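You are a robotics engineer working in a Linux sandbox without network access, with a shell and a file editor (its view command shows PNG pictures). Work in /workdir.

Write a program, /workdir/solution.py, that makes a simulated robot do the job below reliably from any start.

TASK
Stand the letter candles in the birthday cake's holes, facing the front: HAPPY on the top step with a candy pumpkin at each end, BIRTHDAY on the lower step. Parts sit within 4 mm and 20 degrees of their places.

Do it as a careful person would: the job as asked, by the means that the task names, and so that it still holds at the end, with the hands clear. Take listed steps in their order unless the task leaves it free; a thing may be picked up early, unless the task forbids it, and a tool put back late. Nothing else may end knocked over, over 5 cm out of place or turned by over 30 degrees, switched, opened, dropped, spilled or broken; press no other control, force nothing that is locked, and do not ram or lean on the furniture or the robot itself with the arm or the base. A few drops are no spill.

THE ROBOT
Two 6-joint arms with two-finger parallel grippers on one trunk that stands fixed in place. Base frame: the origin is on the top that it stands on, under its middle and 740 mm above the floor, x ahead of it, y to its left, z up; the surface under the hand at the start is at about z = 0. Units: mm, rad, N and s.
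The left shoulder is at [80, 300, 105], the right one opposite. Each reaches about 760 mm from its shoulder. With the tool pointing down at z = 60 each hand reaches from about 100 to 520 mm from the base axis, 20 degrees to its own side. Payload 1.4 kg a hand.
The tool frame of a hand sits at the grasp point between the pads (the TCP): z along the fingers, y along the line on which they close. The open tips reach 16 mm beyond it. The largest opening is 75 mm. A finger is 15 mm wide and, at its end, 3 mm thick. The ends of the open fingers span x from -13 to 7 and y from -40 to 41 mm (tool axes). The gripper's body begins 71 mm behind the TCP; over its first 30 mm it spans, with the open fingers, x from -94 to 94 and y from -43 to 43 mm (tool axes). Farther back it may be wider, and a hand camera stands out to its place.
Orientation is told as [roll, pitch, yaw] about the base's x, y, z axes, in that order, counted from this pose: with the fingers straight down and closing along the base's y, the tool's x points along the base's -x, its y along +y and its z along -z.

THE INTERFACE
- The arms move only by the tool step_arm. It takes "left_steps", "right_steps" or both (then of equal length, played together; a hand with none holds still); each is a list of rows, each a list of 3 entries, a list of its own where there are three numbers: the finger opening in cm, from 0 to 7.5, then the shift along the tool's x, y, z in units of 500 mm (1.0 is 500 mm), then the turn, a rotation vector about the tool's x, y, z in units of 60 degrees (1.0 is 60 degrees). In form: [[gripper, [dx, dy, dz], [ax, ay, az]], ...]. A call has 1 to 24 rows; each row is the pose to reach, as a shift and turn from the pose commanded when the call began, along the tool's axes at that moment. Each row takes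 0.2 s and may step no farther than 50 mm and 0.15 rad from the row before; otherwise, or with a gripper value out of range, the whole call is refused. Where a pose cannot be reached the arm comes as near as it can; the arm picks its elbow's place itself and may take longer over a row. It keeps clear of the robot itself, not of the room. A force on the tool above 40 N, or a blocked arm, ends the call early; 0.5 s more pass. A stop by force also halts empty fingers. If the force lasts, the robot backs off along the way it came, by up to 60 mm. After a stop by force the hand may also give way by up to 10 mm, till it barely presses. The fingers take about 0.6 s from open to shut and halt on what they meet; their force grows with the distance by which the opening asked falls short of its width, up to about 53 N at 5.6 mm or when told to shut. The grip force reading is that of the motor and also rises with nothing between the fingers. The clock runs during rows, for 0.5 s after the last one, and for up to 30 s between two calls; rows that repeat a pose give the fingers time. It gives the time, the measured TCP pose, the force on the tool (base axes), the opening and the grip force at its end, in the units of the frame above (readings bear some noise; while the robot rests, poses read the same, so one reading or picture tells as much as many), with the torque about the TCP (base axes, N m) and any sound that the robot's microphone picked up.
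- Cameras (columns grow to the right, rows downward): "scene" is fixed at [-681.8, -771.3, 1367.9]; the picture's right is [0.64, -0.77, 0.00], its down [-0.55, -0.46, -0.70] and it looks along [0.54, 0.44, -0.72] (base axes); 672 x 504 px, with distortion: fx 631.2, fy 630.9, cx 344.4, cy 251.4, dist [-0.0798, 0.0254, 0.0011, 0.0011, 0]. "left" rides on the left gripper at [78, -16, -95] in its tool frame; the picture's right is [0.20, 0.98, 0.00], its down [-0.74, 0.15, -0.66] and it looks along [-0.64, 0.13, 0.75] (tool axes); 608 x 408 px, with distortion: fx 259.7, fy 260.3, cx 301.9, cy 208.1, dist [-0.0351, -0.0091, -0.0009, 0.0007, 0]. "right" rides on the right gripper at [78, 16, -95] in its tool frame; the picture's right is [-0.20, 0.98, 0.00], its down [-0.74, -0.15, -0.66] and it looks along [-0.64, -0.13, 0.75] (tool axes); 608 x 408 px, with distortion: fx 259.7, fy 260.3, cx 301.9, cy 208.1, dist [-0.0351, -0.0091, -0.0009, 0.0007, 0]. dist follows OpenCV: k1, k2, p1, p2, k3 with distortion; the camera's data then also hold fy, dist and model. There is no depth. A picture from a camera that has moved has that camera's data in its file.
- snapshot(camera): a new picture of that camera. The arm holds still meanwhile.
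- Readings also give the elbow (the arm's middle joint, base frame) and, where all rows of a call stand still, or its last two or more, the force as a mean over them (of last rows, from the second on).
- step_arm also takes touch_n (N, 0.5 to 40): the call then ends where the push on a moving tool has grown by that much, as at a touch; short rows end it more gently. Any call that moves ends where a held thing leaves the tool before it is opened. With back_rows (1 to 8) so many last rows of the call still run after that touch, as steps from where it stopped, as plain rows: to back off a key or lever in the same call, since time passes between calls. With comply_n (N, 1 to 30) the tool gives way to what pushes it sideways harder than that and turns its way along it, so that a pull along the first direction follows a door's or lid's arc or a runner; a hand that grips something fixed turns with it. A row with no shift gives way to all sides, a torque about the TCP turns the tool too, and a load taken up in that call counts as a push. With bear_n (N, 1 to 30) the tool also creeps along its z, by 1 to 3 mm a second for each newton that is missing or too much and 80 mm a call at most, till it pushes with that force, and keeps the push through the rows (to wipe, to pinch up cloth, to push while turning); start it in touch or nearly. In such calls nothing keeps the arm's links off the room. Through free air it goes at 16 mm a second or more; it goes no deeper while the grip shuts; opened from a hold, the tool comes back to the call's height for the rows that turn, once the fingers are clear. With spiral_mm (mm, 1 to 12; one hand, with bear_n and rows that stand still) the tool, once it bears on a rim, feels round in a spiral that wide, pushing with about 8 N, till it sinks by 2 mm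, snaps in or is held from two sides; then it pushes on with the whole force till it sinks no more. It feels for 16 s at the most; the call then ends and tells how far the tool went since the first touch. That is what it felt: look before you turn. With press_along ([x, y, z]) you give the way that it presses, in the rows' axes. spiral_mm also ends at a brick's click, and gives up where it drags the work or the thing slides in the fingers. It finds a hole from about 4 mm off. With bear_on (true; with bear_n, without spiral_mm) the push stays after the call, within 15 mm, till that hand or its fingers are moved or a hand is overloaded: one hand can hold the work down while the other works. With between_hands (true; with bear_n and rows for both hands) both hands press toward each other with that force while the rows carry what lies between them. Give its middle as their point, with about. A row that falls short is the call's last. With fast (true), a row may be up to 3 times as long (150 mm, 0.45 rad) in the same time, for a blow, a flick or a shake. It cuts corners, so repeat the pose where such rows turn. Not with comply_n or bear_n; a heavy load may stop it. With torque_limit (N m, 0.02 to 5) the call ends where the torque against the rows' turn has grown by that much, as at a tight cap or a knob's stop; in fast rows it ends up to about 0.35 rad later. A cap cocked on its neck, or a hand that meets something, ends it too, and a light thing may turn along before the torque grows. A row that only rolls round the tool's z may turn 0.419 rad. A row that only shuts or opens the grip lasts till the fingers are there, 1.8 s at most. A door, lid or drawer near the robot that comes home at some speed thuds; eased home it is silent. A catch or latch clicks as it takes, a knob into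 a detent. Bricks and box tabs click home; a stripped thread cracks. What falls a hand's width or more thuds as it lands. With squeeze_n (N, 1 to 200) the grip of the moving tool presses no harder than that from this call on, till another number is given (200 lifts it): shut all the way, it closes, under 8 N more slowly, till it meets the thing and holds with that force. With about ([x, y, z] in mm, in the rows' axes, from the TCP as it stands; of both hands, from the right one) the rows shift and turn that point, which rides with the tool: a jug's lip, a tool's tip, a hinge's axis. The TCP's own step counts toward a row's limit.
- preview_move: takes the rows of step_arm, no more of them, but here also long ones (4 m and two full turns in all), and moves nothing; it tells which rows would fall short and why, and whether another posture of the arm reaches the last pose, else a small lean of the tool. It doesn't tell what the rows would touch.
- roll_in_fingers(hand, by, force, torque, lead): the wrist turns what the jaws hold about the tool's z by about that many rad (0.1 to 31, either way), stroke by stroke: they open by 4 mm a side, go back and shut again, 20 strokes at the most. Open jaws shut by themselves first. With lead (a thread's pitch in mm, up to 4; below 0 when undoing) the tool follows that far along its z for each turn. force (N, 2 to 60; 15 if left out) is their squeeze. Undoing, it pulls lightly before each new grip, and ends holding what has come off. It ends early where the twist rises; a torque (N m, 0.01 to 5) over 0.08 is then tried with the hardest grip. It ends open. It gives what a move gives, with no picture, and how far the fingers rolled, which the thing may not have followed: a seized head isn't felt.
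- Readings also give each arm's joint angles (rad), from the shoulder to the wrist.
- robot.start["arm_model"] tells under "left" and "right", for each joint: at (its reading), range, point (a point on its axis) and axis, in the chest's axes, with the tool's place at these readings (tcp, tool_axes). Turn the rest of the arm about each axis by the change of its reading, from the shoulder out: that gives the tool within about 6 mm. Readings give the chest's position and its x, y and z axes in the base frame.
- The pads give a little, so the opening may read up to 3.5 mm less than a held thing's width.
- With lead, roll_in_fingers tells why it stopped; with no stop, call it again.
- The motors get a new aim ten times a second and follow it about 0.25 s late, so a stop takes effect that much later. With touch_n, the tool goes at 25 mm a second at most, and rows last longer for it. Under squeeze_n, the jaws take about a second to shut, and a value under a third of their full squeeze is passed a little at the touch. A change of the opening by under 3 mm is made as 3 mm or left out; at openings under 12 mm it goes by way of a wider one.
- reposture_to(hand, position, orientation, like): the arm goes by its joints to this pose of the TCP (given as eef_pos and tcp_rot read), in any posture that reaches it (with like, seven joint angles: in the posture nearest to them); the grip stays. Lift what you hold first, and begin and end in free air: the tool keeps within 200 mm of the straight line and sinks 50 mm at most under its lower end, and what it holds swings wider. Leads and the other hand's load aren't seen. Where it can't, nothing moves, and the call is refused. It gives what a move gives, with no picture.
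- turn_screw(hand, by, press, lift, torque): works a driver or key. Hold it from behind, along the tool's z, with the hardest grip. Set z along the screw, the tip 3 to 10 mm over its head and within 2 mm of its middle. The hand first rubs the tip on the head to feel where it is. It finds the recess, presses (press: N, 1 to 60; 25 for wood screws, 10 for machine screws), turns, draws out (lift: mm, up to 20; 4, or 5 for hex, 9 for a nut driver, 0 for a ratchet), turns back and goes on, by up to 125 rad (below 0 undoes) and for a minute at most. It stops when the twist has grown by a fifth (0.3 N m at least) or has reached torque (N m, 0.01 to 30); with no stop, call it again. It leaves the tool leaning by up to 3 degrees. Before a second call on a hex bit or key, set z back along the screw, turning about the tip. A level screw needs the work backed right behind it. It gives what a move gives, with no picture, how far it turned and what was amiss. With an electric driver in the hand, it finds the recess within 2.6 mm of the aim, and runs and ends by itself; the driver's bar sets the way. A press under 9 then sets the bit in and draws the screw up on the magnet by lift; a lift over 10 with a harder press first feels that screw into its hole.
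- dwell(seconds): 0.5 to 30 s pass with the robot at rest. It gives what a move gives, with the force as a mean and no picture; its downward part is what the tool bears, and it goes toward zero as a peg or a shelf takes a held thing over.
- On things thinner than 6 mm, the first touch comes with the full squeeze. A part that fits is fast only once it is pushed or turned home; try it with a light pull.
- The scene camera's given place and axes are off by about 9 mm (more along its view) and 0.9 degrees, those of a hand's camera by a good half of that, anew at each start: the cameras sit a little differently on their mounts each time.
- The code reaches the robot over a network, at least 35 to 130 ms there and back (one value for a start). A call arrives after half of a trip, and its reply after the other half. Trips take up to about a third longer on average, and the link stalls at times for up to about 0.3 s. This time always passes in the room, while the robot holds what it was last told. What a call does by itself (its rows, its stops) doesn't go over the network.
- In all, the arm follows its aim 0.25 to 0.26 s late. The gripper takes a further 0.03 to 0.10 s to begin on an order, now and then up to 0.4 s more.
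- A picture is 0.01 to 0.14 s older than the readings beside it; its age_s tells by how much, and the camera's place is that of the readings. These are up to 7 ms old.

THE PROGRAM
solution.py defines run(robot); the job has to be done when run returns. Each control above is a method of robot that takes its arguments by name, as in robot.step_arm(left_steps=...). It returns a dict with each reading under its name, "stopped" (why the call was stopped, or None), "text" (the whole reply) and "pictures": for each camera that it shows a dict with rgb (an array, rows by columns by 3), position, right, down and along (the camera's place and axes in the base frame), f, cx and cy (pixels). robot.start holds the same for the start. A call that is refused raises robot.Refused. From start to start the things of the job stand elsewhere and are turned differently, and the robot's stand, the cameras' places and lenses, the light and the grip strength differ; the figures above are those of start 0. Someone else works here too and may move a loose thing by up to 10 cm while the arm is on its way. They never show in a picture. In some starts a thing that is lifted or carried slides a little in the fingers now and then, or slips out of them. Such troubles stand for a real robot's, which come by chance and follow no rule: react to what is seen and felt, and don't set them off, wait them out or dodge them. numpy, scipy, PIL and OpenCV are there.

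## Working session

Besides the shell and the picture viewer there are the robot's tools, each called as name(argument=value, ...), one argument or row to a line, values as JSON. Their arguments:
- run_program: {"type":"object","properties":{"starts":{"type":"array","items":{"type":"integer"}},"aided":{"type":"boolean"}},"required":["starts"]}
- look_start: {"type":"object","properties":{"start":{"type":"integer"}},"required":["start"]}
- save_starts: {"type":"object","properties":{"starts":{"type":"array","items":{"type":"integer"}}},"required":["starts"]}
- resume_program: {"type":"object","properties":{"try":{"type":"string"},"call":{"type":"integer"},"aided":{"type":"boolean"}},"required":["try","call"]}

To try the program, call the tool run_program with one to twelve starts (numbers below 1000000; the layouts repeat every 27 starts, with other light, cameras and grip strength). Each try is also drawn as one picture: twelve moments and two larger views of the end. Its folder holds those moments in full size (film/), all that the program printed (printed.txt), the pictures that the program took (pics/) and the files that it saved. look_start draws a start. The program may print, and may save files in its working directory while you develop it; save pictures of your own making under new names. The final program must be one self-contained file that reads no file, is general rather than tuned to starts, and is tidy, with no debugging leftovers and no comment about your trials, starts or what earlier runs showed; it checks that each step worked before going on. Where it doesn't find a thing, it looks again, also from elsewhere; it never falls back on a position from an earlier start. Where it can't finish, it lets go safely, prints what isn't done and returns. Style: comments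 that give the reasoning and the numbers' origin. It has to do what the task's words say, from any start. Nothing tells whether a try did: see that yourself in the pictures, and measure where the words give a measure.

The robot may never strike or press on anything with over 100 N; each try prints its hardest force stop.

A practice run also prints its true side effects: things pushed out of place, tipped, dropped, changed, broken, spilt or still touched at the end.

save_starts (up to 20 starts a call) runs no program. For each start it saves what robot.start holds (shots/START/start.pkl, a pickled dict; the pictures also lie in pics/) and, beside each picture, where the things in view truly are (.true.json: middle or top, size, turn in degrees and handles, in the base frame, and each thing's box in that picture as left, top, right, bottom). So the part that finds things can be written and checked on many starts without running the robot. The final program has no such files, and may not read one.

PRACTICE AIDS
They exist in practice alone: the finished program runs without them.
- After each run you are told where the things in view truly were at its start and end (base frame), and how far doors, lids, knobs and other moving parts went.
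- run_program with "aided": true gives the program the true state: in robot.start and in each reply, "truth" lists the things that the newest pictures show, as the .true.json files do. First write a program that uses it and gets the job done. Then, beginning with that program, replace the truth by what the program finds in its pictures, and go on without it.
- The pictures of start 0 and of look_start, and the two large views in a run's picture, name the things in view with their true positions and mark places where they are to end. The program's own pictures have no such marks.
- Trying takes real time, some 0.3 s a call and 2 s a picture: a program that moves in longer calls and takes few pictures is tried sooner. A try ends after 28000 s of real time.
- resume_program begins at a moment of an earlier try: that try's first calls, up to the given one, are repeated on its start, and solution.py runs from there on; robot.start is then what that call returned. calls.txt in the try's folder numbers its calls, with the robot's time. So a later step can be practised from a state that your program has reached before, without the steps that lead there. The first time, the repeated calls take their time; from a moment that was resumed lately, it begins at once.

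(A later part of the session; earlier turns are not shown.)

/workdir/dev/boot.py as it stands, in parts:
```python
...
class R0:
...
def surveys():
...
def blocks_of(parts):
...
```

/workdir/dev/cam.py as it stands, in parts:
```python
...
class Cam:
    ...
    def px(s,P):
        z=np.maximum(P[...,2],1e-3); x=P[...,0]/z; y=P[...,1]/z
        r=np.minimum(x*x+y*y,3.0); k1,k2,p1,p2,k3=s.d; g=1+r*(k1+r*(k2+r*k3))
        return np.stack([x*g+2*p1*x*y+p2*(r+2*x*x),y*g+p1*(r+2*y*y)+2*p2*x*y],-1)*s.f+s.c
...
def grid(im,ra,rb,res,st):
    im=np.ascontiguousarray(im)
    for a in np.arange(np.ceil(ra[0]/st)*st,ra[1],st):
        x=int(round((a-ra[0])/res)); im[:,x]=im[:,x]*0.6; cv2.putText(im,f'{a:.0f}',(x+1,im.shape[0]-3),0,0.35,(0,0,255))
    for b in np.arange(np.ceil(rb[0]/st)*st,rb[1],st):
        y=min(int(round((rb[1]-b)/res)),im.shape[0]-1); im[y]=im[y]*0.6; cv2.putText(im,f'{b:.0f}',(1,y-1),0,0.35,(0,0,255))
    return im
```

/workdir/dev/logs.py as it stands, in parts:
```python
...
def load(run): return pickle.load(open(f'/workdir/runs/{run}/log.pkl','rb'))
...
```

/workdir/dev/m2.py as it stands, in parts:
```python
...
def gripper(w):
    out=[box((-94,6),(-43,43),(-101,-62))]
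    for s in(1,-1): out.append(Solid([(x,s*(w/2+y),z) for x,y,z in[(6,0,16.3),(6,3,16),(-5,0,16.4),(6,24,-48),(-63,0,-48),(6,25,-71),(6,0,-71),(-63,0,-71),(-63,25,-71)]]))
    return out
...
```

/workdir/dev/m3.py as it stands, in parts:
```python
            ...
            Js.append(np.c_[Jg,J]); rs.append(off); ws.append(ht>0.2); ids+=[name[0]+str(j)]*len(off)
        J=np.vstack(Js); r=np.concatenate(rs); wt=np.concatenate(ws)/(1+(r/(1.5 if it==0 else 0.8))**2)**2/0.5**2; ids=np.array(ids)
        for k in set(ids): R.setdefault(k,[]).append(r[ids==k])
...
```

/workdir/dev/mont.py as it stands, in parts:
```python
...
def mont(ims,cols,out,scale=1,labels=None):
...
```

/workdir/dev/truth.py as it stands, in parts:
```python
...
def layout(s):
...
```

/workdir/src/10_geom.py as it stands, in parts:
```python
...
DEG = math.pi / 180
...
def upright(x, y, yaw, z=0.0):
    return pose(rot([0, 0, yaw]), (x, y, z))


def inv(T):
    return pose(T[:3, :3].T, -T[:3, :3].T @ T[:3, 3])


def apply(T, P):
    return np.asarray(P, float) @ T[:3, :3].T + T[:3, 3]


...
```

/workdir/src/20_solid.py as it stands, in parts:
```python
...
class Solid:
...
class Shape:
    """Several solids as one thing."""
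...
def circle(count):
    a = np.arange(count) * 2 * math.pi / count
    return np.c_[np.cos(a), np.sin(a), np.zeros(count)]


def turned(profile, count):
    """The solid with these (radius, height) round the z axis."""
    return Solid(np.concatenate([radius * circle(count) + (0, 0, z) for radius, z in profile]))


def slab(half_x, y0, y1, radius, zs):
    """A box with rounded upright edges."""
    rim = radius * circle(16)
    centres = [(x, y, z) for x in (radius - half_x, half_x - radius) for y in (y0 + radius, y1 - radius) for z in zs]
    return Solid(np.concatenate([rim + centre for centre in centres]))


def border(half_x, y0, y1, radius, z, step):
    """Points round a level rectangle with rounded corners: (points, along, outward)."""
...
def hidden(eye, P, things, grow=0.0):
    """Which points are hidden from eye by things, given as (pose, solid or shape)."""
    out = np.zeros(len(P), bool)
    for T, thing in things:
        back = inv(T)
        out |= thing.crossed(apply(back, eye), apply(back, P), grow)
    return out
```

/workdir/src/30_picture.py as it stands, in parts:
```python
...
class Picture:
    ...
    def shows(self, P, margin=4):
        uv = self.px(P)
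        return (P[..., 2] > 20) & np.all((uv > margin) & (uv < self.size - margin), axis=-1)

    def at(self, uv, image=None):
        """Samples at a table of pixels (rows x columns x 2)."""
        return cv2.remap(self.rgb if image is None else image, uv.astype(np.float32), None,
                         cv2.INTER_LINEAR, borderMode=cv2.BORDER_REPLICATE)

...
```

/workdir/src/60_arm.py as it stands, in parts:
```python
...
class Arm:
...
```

```bash
cd /workdir/dev && sed -i 's/^        J=np.vstack(Js); r=/        if not Js: keep.append((np.eye(6),np.zeros((6,N)),np.zeros(6))); continue\n        J=np.vstack(Js); r=/' m3.py && time python m3.py
```

```text
{np.str_('c0'): array([0.13, 0.37]), np.str_('c1'): array([0.21, 0.8 ]), np.str_('c3'): array([0.16, 0.37]), np.str_('c2'): array([0.19, 0.94]), np.str_('b0'): array([0.1 , 0.36])}
{np.str_('c0'): array([0.08, 0.18]), np.str_('c1'): array([0.12, 0.28]), np.str_('c3'): array([0.13, 0.29]), np.str_('c2'): array([0.14, 0.48]), np.str_('b0'): array([0.1 , 0.34])}
{np.str_('c0'): array([0.08, 0.16]), np.str_('c1'): array([0.08, 0.18]), np.str_('c3'): array([0.13, 0.28]), np.str_('c2'): array([0.12, 0.4 ]), np.str_('b0'): array([0.1 , 0.34])}
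top_x=130.10±0.09 top_y0=4.77±0.07 top_y1=79.04±0.08 top_r=12.31±0.30 top_z=84.27±0.07 low_x=147.40±0.09 low_y=90.00±0.06 low_r=12.44±0.33 low_z=38.05±0.09 bd_x=159.76±0.07 bd_y=104.73±0.05 bd_r=3.66±0.21 bd_z=6.68±0.11 vtop=41.91±0.05 vlow=-44.03±0.04 zlow=58.07±0.05 ringr=5.40±0.01 b_x=120.00±0.01 b_y=74.83±0.07 b_r=8.29±0.16 b_z=27.94±0.22 b_z0=0.00±0.01 bd_z0=1.34±0.10 ztop=104.00±0.01
real	0m51.698s
user	0m50.607s
sys	0m1.269s
```

```bash
cd /workdir/dev && cat > m4.py <<'EOF'
from m2 import *
from cam import grid
S=surveys(); obs=pickle.load(open('boot2.pkl','rb'))
st,pics=S[3]; cake,parts=layout(3); B=blocks_of(parts); arms={h:Arm(R0(st),h) for h in('left','right')}
HB=np.array([(u,v,28) for u in(-84,-28,28,84) for v in(-40,40)],float)
ims=[];lab=[];done=set()
for c,x,y,yaw in parts:
    name='b0' if y>0 else 'b1'; W=B[y<0]; L=inv(W)@upright(x,y,yaw*DEG,28); L[:3,3]=HB[np.linalg.norm(HB-L[:3,3],axis=1).argmin()]
    cand=[]
    for s,h,i,n,T in obs:
        if s!=3 or n!=name: continue
        pic=Picture(pics[i][1]); TL=T@L; eye=inv(TL)[:3,3]; P=np.array([(-13,0,-3),(13,0,-3),(13,0,46),(-13,0,46)],float)
        if not pic.shows(apply(TL,P)).all() or hidden(eye,P,[(inv(TL)@inv(arms[h].given_mount),g) for g in gripper(pics[i][2])],2).any(): continue
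        d=eye-[0,0,20]; cand.append((-d[1]/np.linalg.norm(d)**2*(1 if c!='@' else 1),i,pic,TL,eye))
    cand.sort(key=lambda t:-t[0]); _,i,pic,TL,eye=cand[0]
    if c in done: continue
    done.add(c)
    ra,rb,res=(-16,16),(-4,48),0.1
    A,Z=np.meshgrid(np.arange(*ra,res),np.arange(rb[1],rb[0],-res)); P=np.stack([A,0*A-4.5*(c!='@'),Z],-1)
    im=cv2.remap(pic.raw,pic.px(apply(TL,P)).astype(np.float32),None,cv2.INTER_CUBIC).clip(0,255).astype(np.uint8)
    ims.append(grid(im[...,::-1],ra,rb,res,5)); lab.append(f'{c} {i} {eye.round()}')
mont(ims,5,'../view/a.png',1,lab)
EOF
python m4.py
```

```text
(no output)
```

View /workdir/view/a.png

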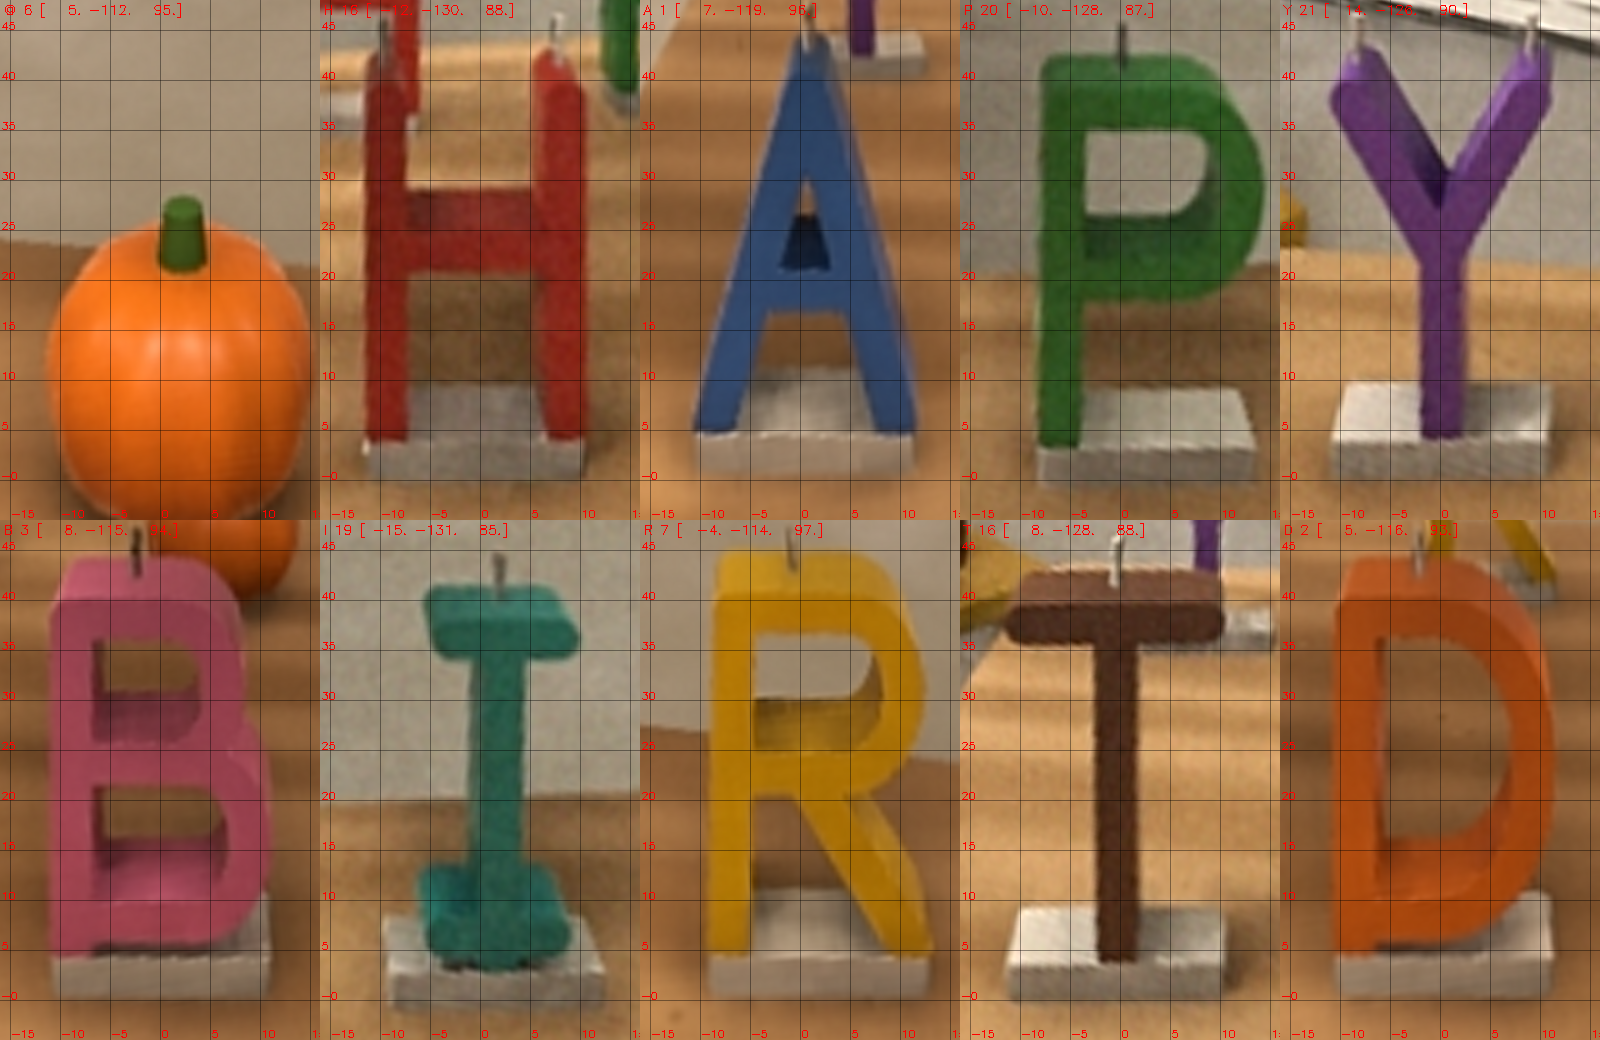

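```bash
cd /workdir && cat > dev/shapes.py <<'EOF'
def bowl(top, bottom, straight, widest):
    a = np.linspace(0, math.pi, 7)
    arc = np.c_[straight + (widest - straight) * np.sin(a), (top + bottom + (top - bottom) * np.cos(a)) / 2]
    return [(-8.8, top), *arc, (-8.8, bottom)]
STEM = [(-8.8, 4), (-8.8, 37.8)]
STROKES = {
    "H": [STEM, [(8.8, 4), (8.8, 37.8)], [(-8.8, 22.3), (8.8, 22.3)]],
    "A": [[(-8.8, 4), (0, 37.8), (8.8, 4)], [(-5, 18), (5, 18)]],
    "P": [STEM, bowl(37.8, 21, 1, 8.8)],
    "Y": [[(0, 4), (0, 22)], [(-8.8, 37.8), (0, 22), (8.8, 37.8)]],
    "B": [STEM, bowl(37.8, 23, 0, 6.8), bowl(23, 7, 1.5, 8.8)],
    "I": [[(0, 7), (0, 37.8)], [(-5, 7), (5, 7)], [(-5, 37.8), (5, 37.8)]],
    "R": [STEM, bowl(37.8, 22, 1, 8.4), [(-0.5, 22), (8.8, 4)]],
    "T": [[(0, 4), (0, 37.8)], [(-8.8, 37.8), (8.8, 37.8)]],
    "D": [STEM, bowl(37.8, 7, -2, 8.8)],
}
def stroke(a, b, r=2.2, t=4.5):
    a, b = np.array(a, float), np.array(b, float)
    along = (b - a) / np.linalg.norm(b - a)
    rim = r * circle(8)[:, :2] @ np.array([along, (-along[1], along[0])])
    return Solid([(x, y, max(z, 4)) for x, z in np.r_[a + rim, b + rim] for y in (-t, t)])
def letter(k,**kw): return Shape([stroke(a, b,**kw) for line in STROKES[k] for a, b in zip(line, line[1:])], 1.7)
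SH={k:letter(k) for k in STROKES}
SH['@']=Shape([turned([(13*math.cos(a),10.5+10.5*math.sin(a)) for a in np.linspace(-1.25,1.25,9)],20)],5)
EOF
cd dev && cat > m5.py <<'EOF'
from m2 import *
exec(open('shapes.py').read())
S=surveys(); obs=pickle.load(open('boot2.pkl','rb'))
HB=np.array([(u,v,28) for u in(-84,-28,28,84) for v in(-40,40)],float)
def ch(c): l=np.log(c+8); return np.stack([l[...,0]-l[...,1],l[...,2]-l[...,1],l[...,1]],-1)
def sil(pic,T,sh):
    m=np.zeros(pic.raw.shape[:2],np.uint8)
    for so in sh.solids: cv2.fillConvexPoly(m,cv2.convexHull(np.round(pic.px(apply(T,so.corners))*16).astype(np.int32)),1,shift=4)
    return m
D={}
def add(k,s,h,c):
    if len(c): D.setdefault(k,{}).setdefault((s,h),[]).append(ch(c))
for s,h,i,n,T in obs:
    st,pics=S[s]; pic=Picture(pics[i][1]); arm=Arm(R0(st),h); eye=inv(T)[:3,3]; occ=[(inv(T)@inv(arm.given_mount),g) for g in gripper(pics[i][2])]
    def samp(P,extra=[]):
        k=pic.shows(apply(T,P))&~hidden(eye,P,occ,8)&~hidden(eye,P,extra,0.5); return pic.at(pic.px(apply(T,P[k]))[None])[0] if k.any() else []
    m=cv2.erode((pic.raw.max(2)<110).astype(np.uint8),np.ones((7,7)))[-110:,150:-150]>0; add('grip',s,h,cv2.blur(pic.raw,(5,5))[-110:,150:-150][m][::50])
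    if n=='cake':
        ex=[(np.eye(4),slab(129,6,78,12,(58,103))),(np.eye(4),slab(146,-89,89,12,(4,57)))]
        add('cream',s,h,samp(border(115,20,65,5,104,8)[0]))
        for nm,zs in(('side',(94,47)),('stripe',(79,32))):
            for b in(border(130,5,79,12,zs[0],8),border(147.5,-90,90,12,zs[1],8)):
                d=eye-b[0]; add(nm,s,h,samp(b[0][np.sum(d*b[2],1)>0.35*np.linalg.norm(d,axis=1)]))
        add('gold',s,h,samp(border(155,-99,99,4,6,8)[0],ex)); add('table',s,h,samp(border(172,-117,117,4,0,8)[0],ex))
    else:
        add('wood',s,h,samp(border(110,-5,5,4,28,8)[0])); b=border(120,-75,75,8,14,8); d=eye-b[0]; add('wside',s,h,samp(b[0][np.sum(d*b[2],1)>0.35*np.linalg.norm(d,axis=1)]))
        cake,parts=layout(s); W=blocks_of(parts)[n=='b1']
        for c,x,y,yaw in parts:
            if (y>0)!=(n=='b0') or (s==55 and c=='@' and y>0): continue
            L=inv(W)@upright(x,y,yaw*DEG,28); L[:3,3]=HB[np.linalg.norm(HB-L[:3,3],axis=1).argmin()]
            P=apply(L,[(-12,0,0),(12,0,0),(0,0,40)])
            if len(samp(P))<3 or np.linalg.norm(eye-L[:3,3])>330: continue
            add(c,s,h,pic.raw[cv2.erode(sil(pic,T@L,SH[c]),np.ones((3,3)))>0])
pickle.dump(D,open('col.pkl','wb'))
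keys=sorted(D['wood'])
for k in('grip','table','cream','wood'): print(k,' '.join('%.2f,%.2f'%tuple(np.median(np.concatenate(D[k][q]),0)[:2]) for q in keys if q in D[k]))
for k in D:
    A=np.concatenate([np.concatenate(v) for v in D[k].values()]); M=np.array([np.median(np.concatenate(v),0) for v in D[k].values()])
    Mg=np.array([np.median(np.concatenate(v),0)-np.median(np.concatenate(D['grip'][q]),0) for q,v in D[k].items()])
    print(k,len(A),'med',np.median(M,0),'sd',M.std(0),'sd rel grip',Mg.std(0),'p10',np.percentile(A,10,0),'p90',np.percentile(A,90,0))
im=np.full((800,1000,3),255,np.uint8); rng=np.random.default_rng(0); pts=[]
for k in D:
    for q,v in D[k].items():
        A=np.concatenate(v)
        if len(A): pts+=list(A[rng.integers(0,len(A),60)])
for a,b,l in pts:
    c=np.exp([l+b,l,l+a])-8; cv2.circle(im,(int(350+350*a),int(300-230*b)),2,tuple(map(int,c.clip(0,235))),-1)
for a in np.arange(-1,2,.5): cv2.line(im,(int(350+350*a),0),(int(350+350*a),800),(200,200,200)); cv2.putText(im,str(a),(int(350+350*a),790),0,.5,(0,0,0))
for b in np.arange(-2,1.5,.5): cv2.line(im,(0,int(300-230*b)),(1000,int(300-230*b)),(200,200,200)); cv2.putText(im,str(b),(0,int(300-230*b)),0,.5,(0,0,0))
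cv2.imwrite('../view/a.png',im)
EOF
time python m5.py
```

```text
grip 0.17,-0.22 0.11,-0.16 0.10,-0.14 0.11,-0.16 0.06,-0.10 0.04,-0.09 0.09,-0.13 0.05,-0.08 0.10,-0.12 0.09,-0.10 0.07,-0.10 0.02,-0.08 0.06,-0.09 0.04,-0.10 0.10,-0.11 0.07,-0.09
table 0.14,-0.17 0.10,-0.14 0.07,-0.09 0.07,-0.08 0.06,-0.11 0.04,-0.08 0.05,-0.07 0.07,-0.11 0.08,-0.09 0.08,-0.08 0.04,-0.07 0.01,-0.05 0.04,-0.06 0.04,-0.08 0.09,-0.11 0.06,-0.06
cream 0.16,-0.27 0.08,-0.22 0.07,-0.19 0.09,-0.21 0.07,-0.23 0.03,-0.18 0.09,-0.23 0.06,-0.18 0.11,-0.23 0.10,-0.22 0.06,-0.19 0.00,-0.17 0.07,-0.21 0.01,-0.19 0.01,-0.19 0.05,-0.19
wood 0.35,-0.48 0.27,-0.42 0.29,-0.42 0.26,-0.37 0.28,-0.46 0.26,-0.42 0.29,-0.45 0.24,-0.38 0.31,-0.46 0.31,-0.43 0.28,-0.45 0.23,-0.41 0.27,-0.42 0.25,-0.42 0.29,-0.44 0.29,-0.43
grip 85139 med [ 0.08 -0.1   3.77] sd [0.04 0.03 0.07] sd rel grip [0. 0. 0.] p10 [ 0.04 -0.22  3.18] p90 [ 0.17 -0.06  4.13]
cream 3021 med [ 0.07 -0.2   5.46] sd [0.04 0.03 0.08] sd rel grip [0.02 0.02 0.07] p10 [ 0.01 -0.27  5.2 ] p90 [ 0.14 -0.15  5.56]
side 2210 med [ 0.14 -0.29  5.02] sd [0.03 0.03 0.13] sd rel grip [0.02 0.02 0.16] p10 [ 0.09 -0.37  4.72] p90 [ 0.18 -0.24  5.25]
stripe 2210 med [ 0.5  -0.59  4.04] sd [0.03 0.04 0.15] sd rel grip [0.01 0.03 0.17] p10 [ 0.45 -0.72  3.71] p90 [ 0.57 -0.5   4.36]
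gold 3024 med [ 0.32 -0.96  4.72] sd [0.03 0.05 0.1 ] sd rel grip [0.03 0.05 0.09] p10 [ 0.24 -1.12  4.25] p90 [ 0.38 -0.8   5.1 ]
table 3933 med [ 0.06 -0.08  5.03] sd [0.03 0.03 0.09] sd rel grip [0.02 0.02 0.09] p10 [ 0.03 -0.17  4.79] p90 [ 0.13 -0.04  5.33]
wood 3188 med [ 0.28 -0.43  4.93] sd [0.03 0.03 0.09] sd rel grip [0.02 0.04 0.1 ] p10 [ 0.23 -0.51  4.59] p90 [ 0.39 -0.37  5.13]
wside 924 med [ 0.28 -0.4   4.49] sd [0.03 0.02 0.17] sd rel grip [0.02 0.03 0.17] p10 [ 0.24 -0.44  4.33] p90 [ 0.31 -0.37  4.64]
A 14385 med [-0.3   0.36  4.47] sd [0.03 0.02 0.08] sd rel grip [0.05 0.03 0.07] p10 [-0.42  0.18  4.08] p90 [-0.03  0.41  4.62]
P 19202 med [-0.62 -0.71  4.64] sd [0.07 0.02 0.11] sd rel grip [0.06 0.03 0.12] p10 [-0.7  -0.83  4.29] p90 [-0.13 -0.51  4.96]
B 16449 med [0.69 0.21 4.47] sd [0.03 0.03 0.13] sd rel grip [0.01 0.01 0.11] p10 [0.61 0.01 4.08] p90 [0.83 0.23 4.76]
H 32578 med [ 1.06 -0.32  3.95] sd [0.02 0.01 0.12] sd rel grip [0.01 0.02 0.09] p10 [ 0.66 -0.47  3.61] p90 [ 1.22 -0.2   4.37]
T 6814 med [ 0.41 -0.38  4.2 ] sd [0.03 0.05 0.17] sd rel grip [0.03 0.05 0.17] p10 [ 0.31 -0.5   3.87] p90 [ 0.49 -0.27  4.54]
@ 21392 med [ 0.65 -1.07  4.78] sd [0.06 0.07 0.14] sd rel grip [0.02 0.03 0.09] p10 [ 0.54 -1.37  4.23] p90 [ 0.8  -0.72  4.94]
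R 11998 med [ 0.33 -1.61  4.9 ] sd [0.03 0.03 0.05] sd rel grip [0.01 0.01 0.03] p10 [ 0.28 -2.21  4.57] p90 [ 0.4  -0.75  5.06]
D 14940 med [ 0.66 -1.11  4.52] sd [0.05 0.05 0.12] sd rel grip [0.02 0.08 0.11] p10 [ 0.6  -1.34  4.01] p90 [ 0.87 -0.75  4.76]
Y 15641 med [0.5  0.54 4.17] sd [0.06 0.07 0.07] sd rel grip [0.02 0.11 0.04] p10 [0.36 0.13 3.81] p90 [0.6  0.64 4.41]
I 6819 med [-0.75 -0.12  4.7 ] sd [0.04 0.03 0.14] sd rel grip [0.01 0.01 0.1 ] p10 [-0.97 -0.22  4.3 ] p90 [-0.18 -0.09  4.97]
real	0m40.533s
user	0m40.428s
sys	0m0.300s
```

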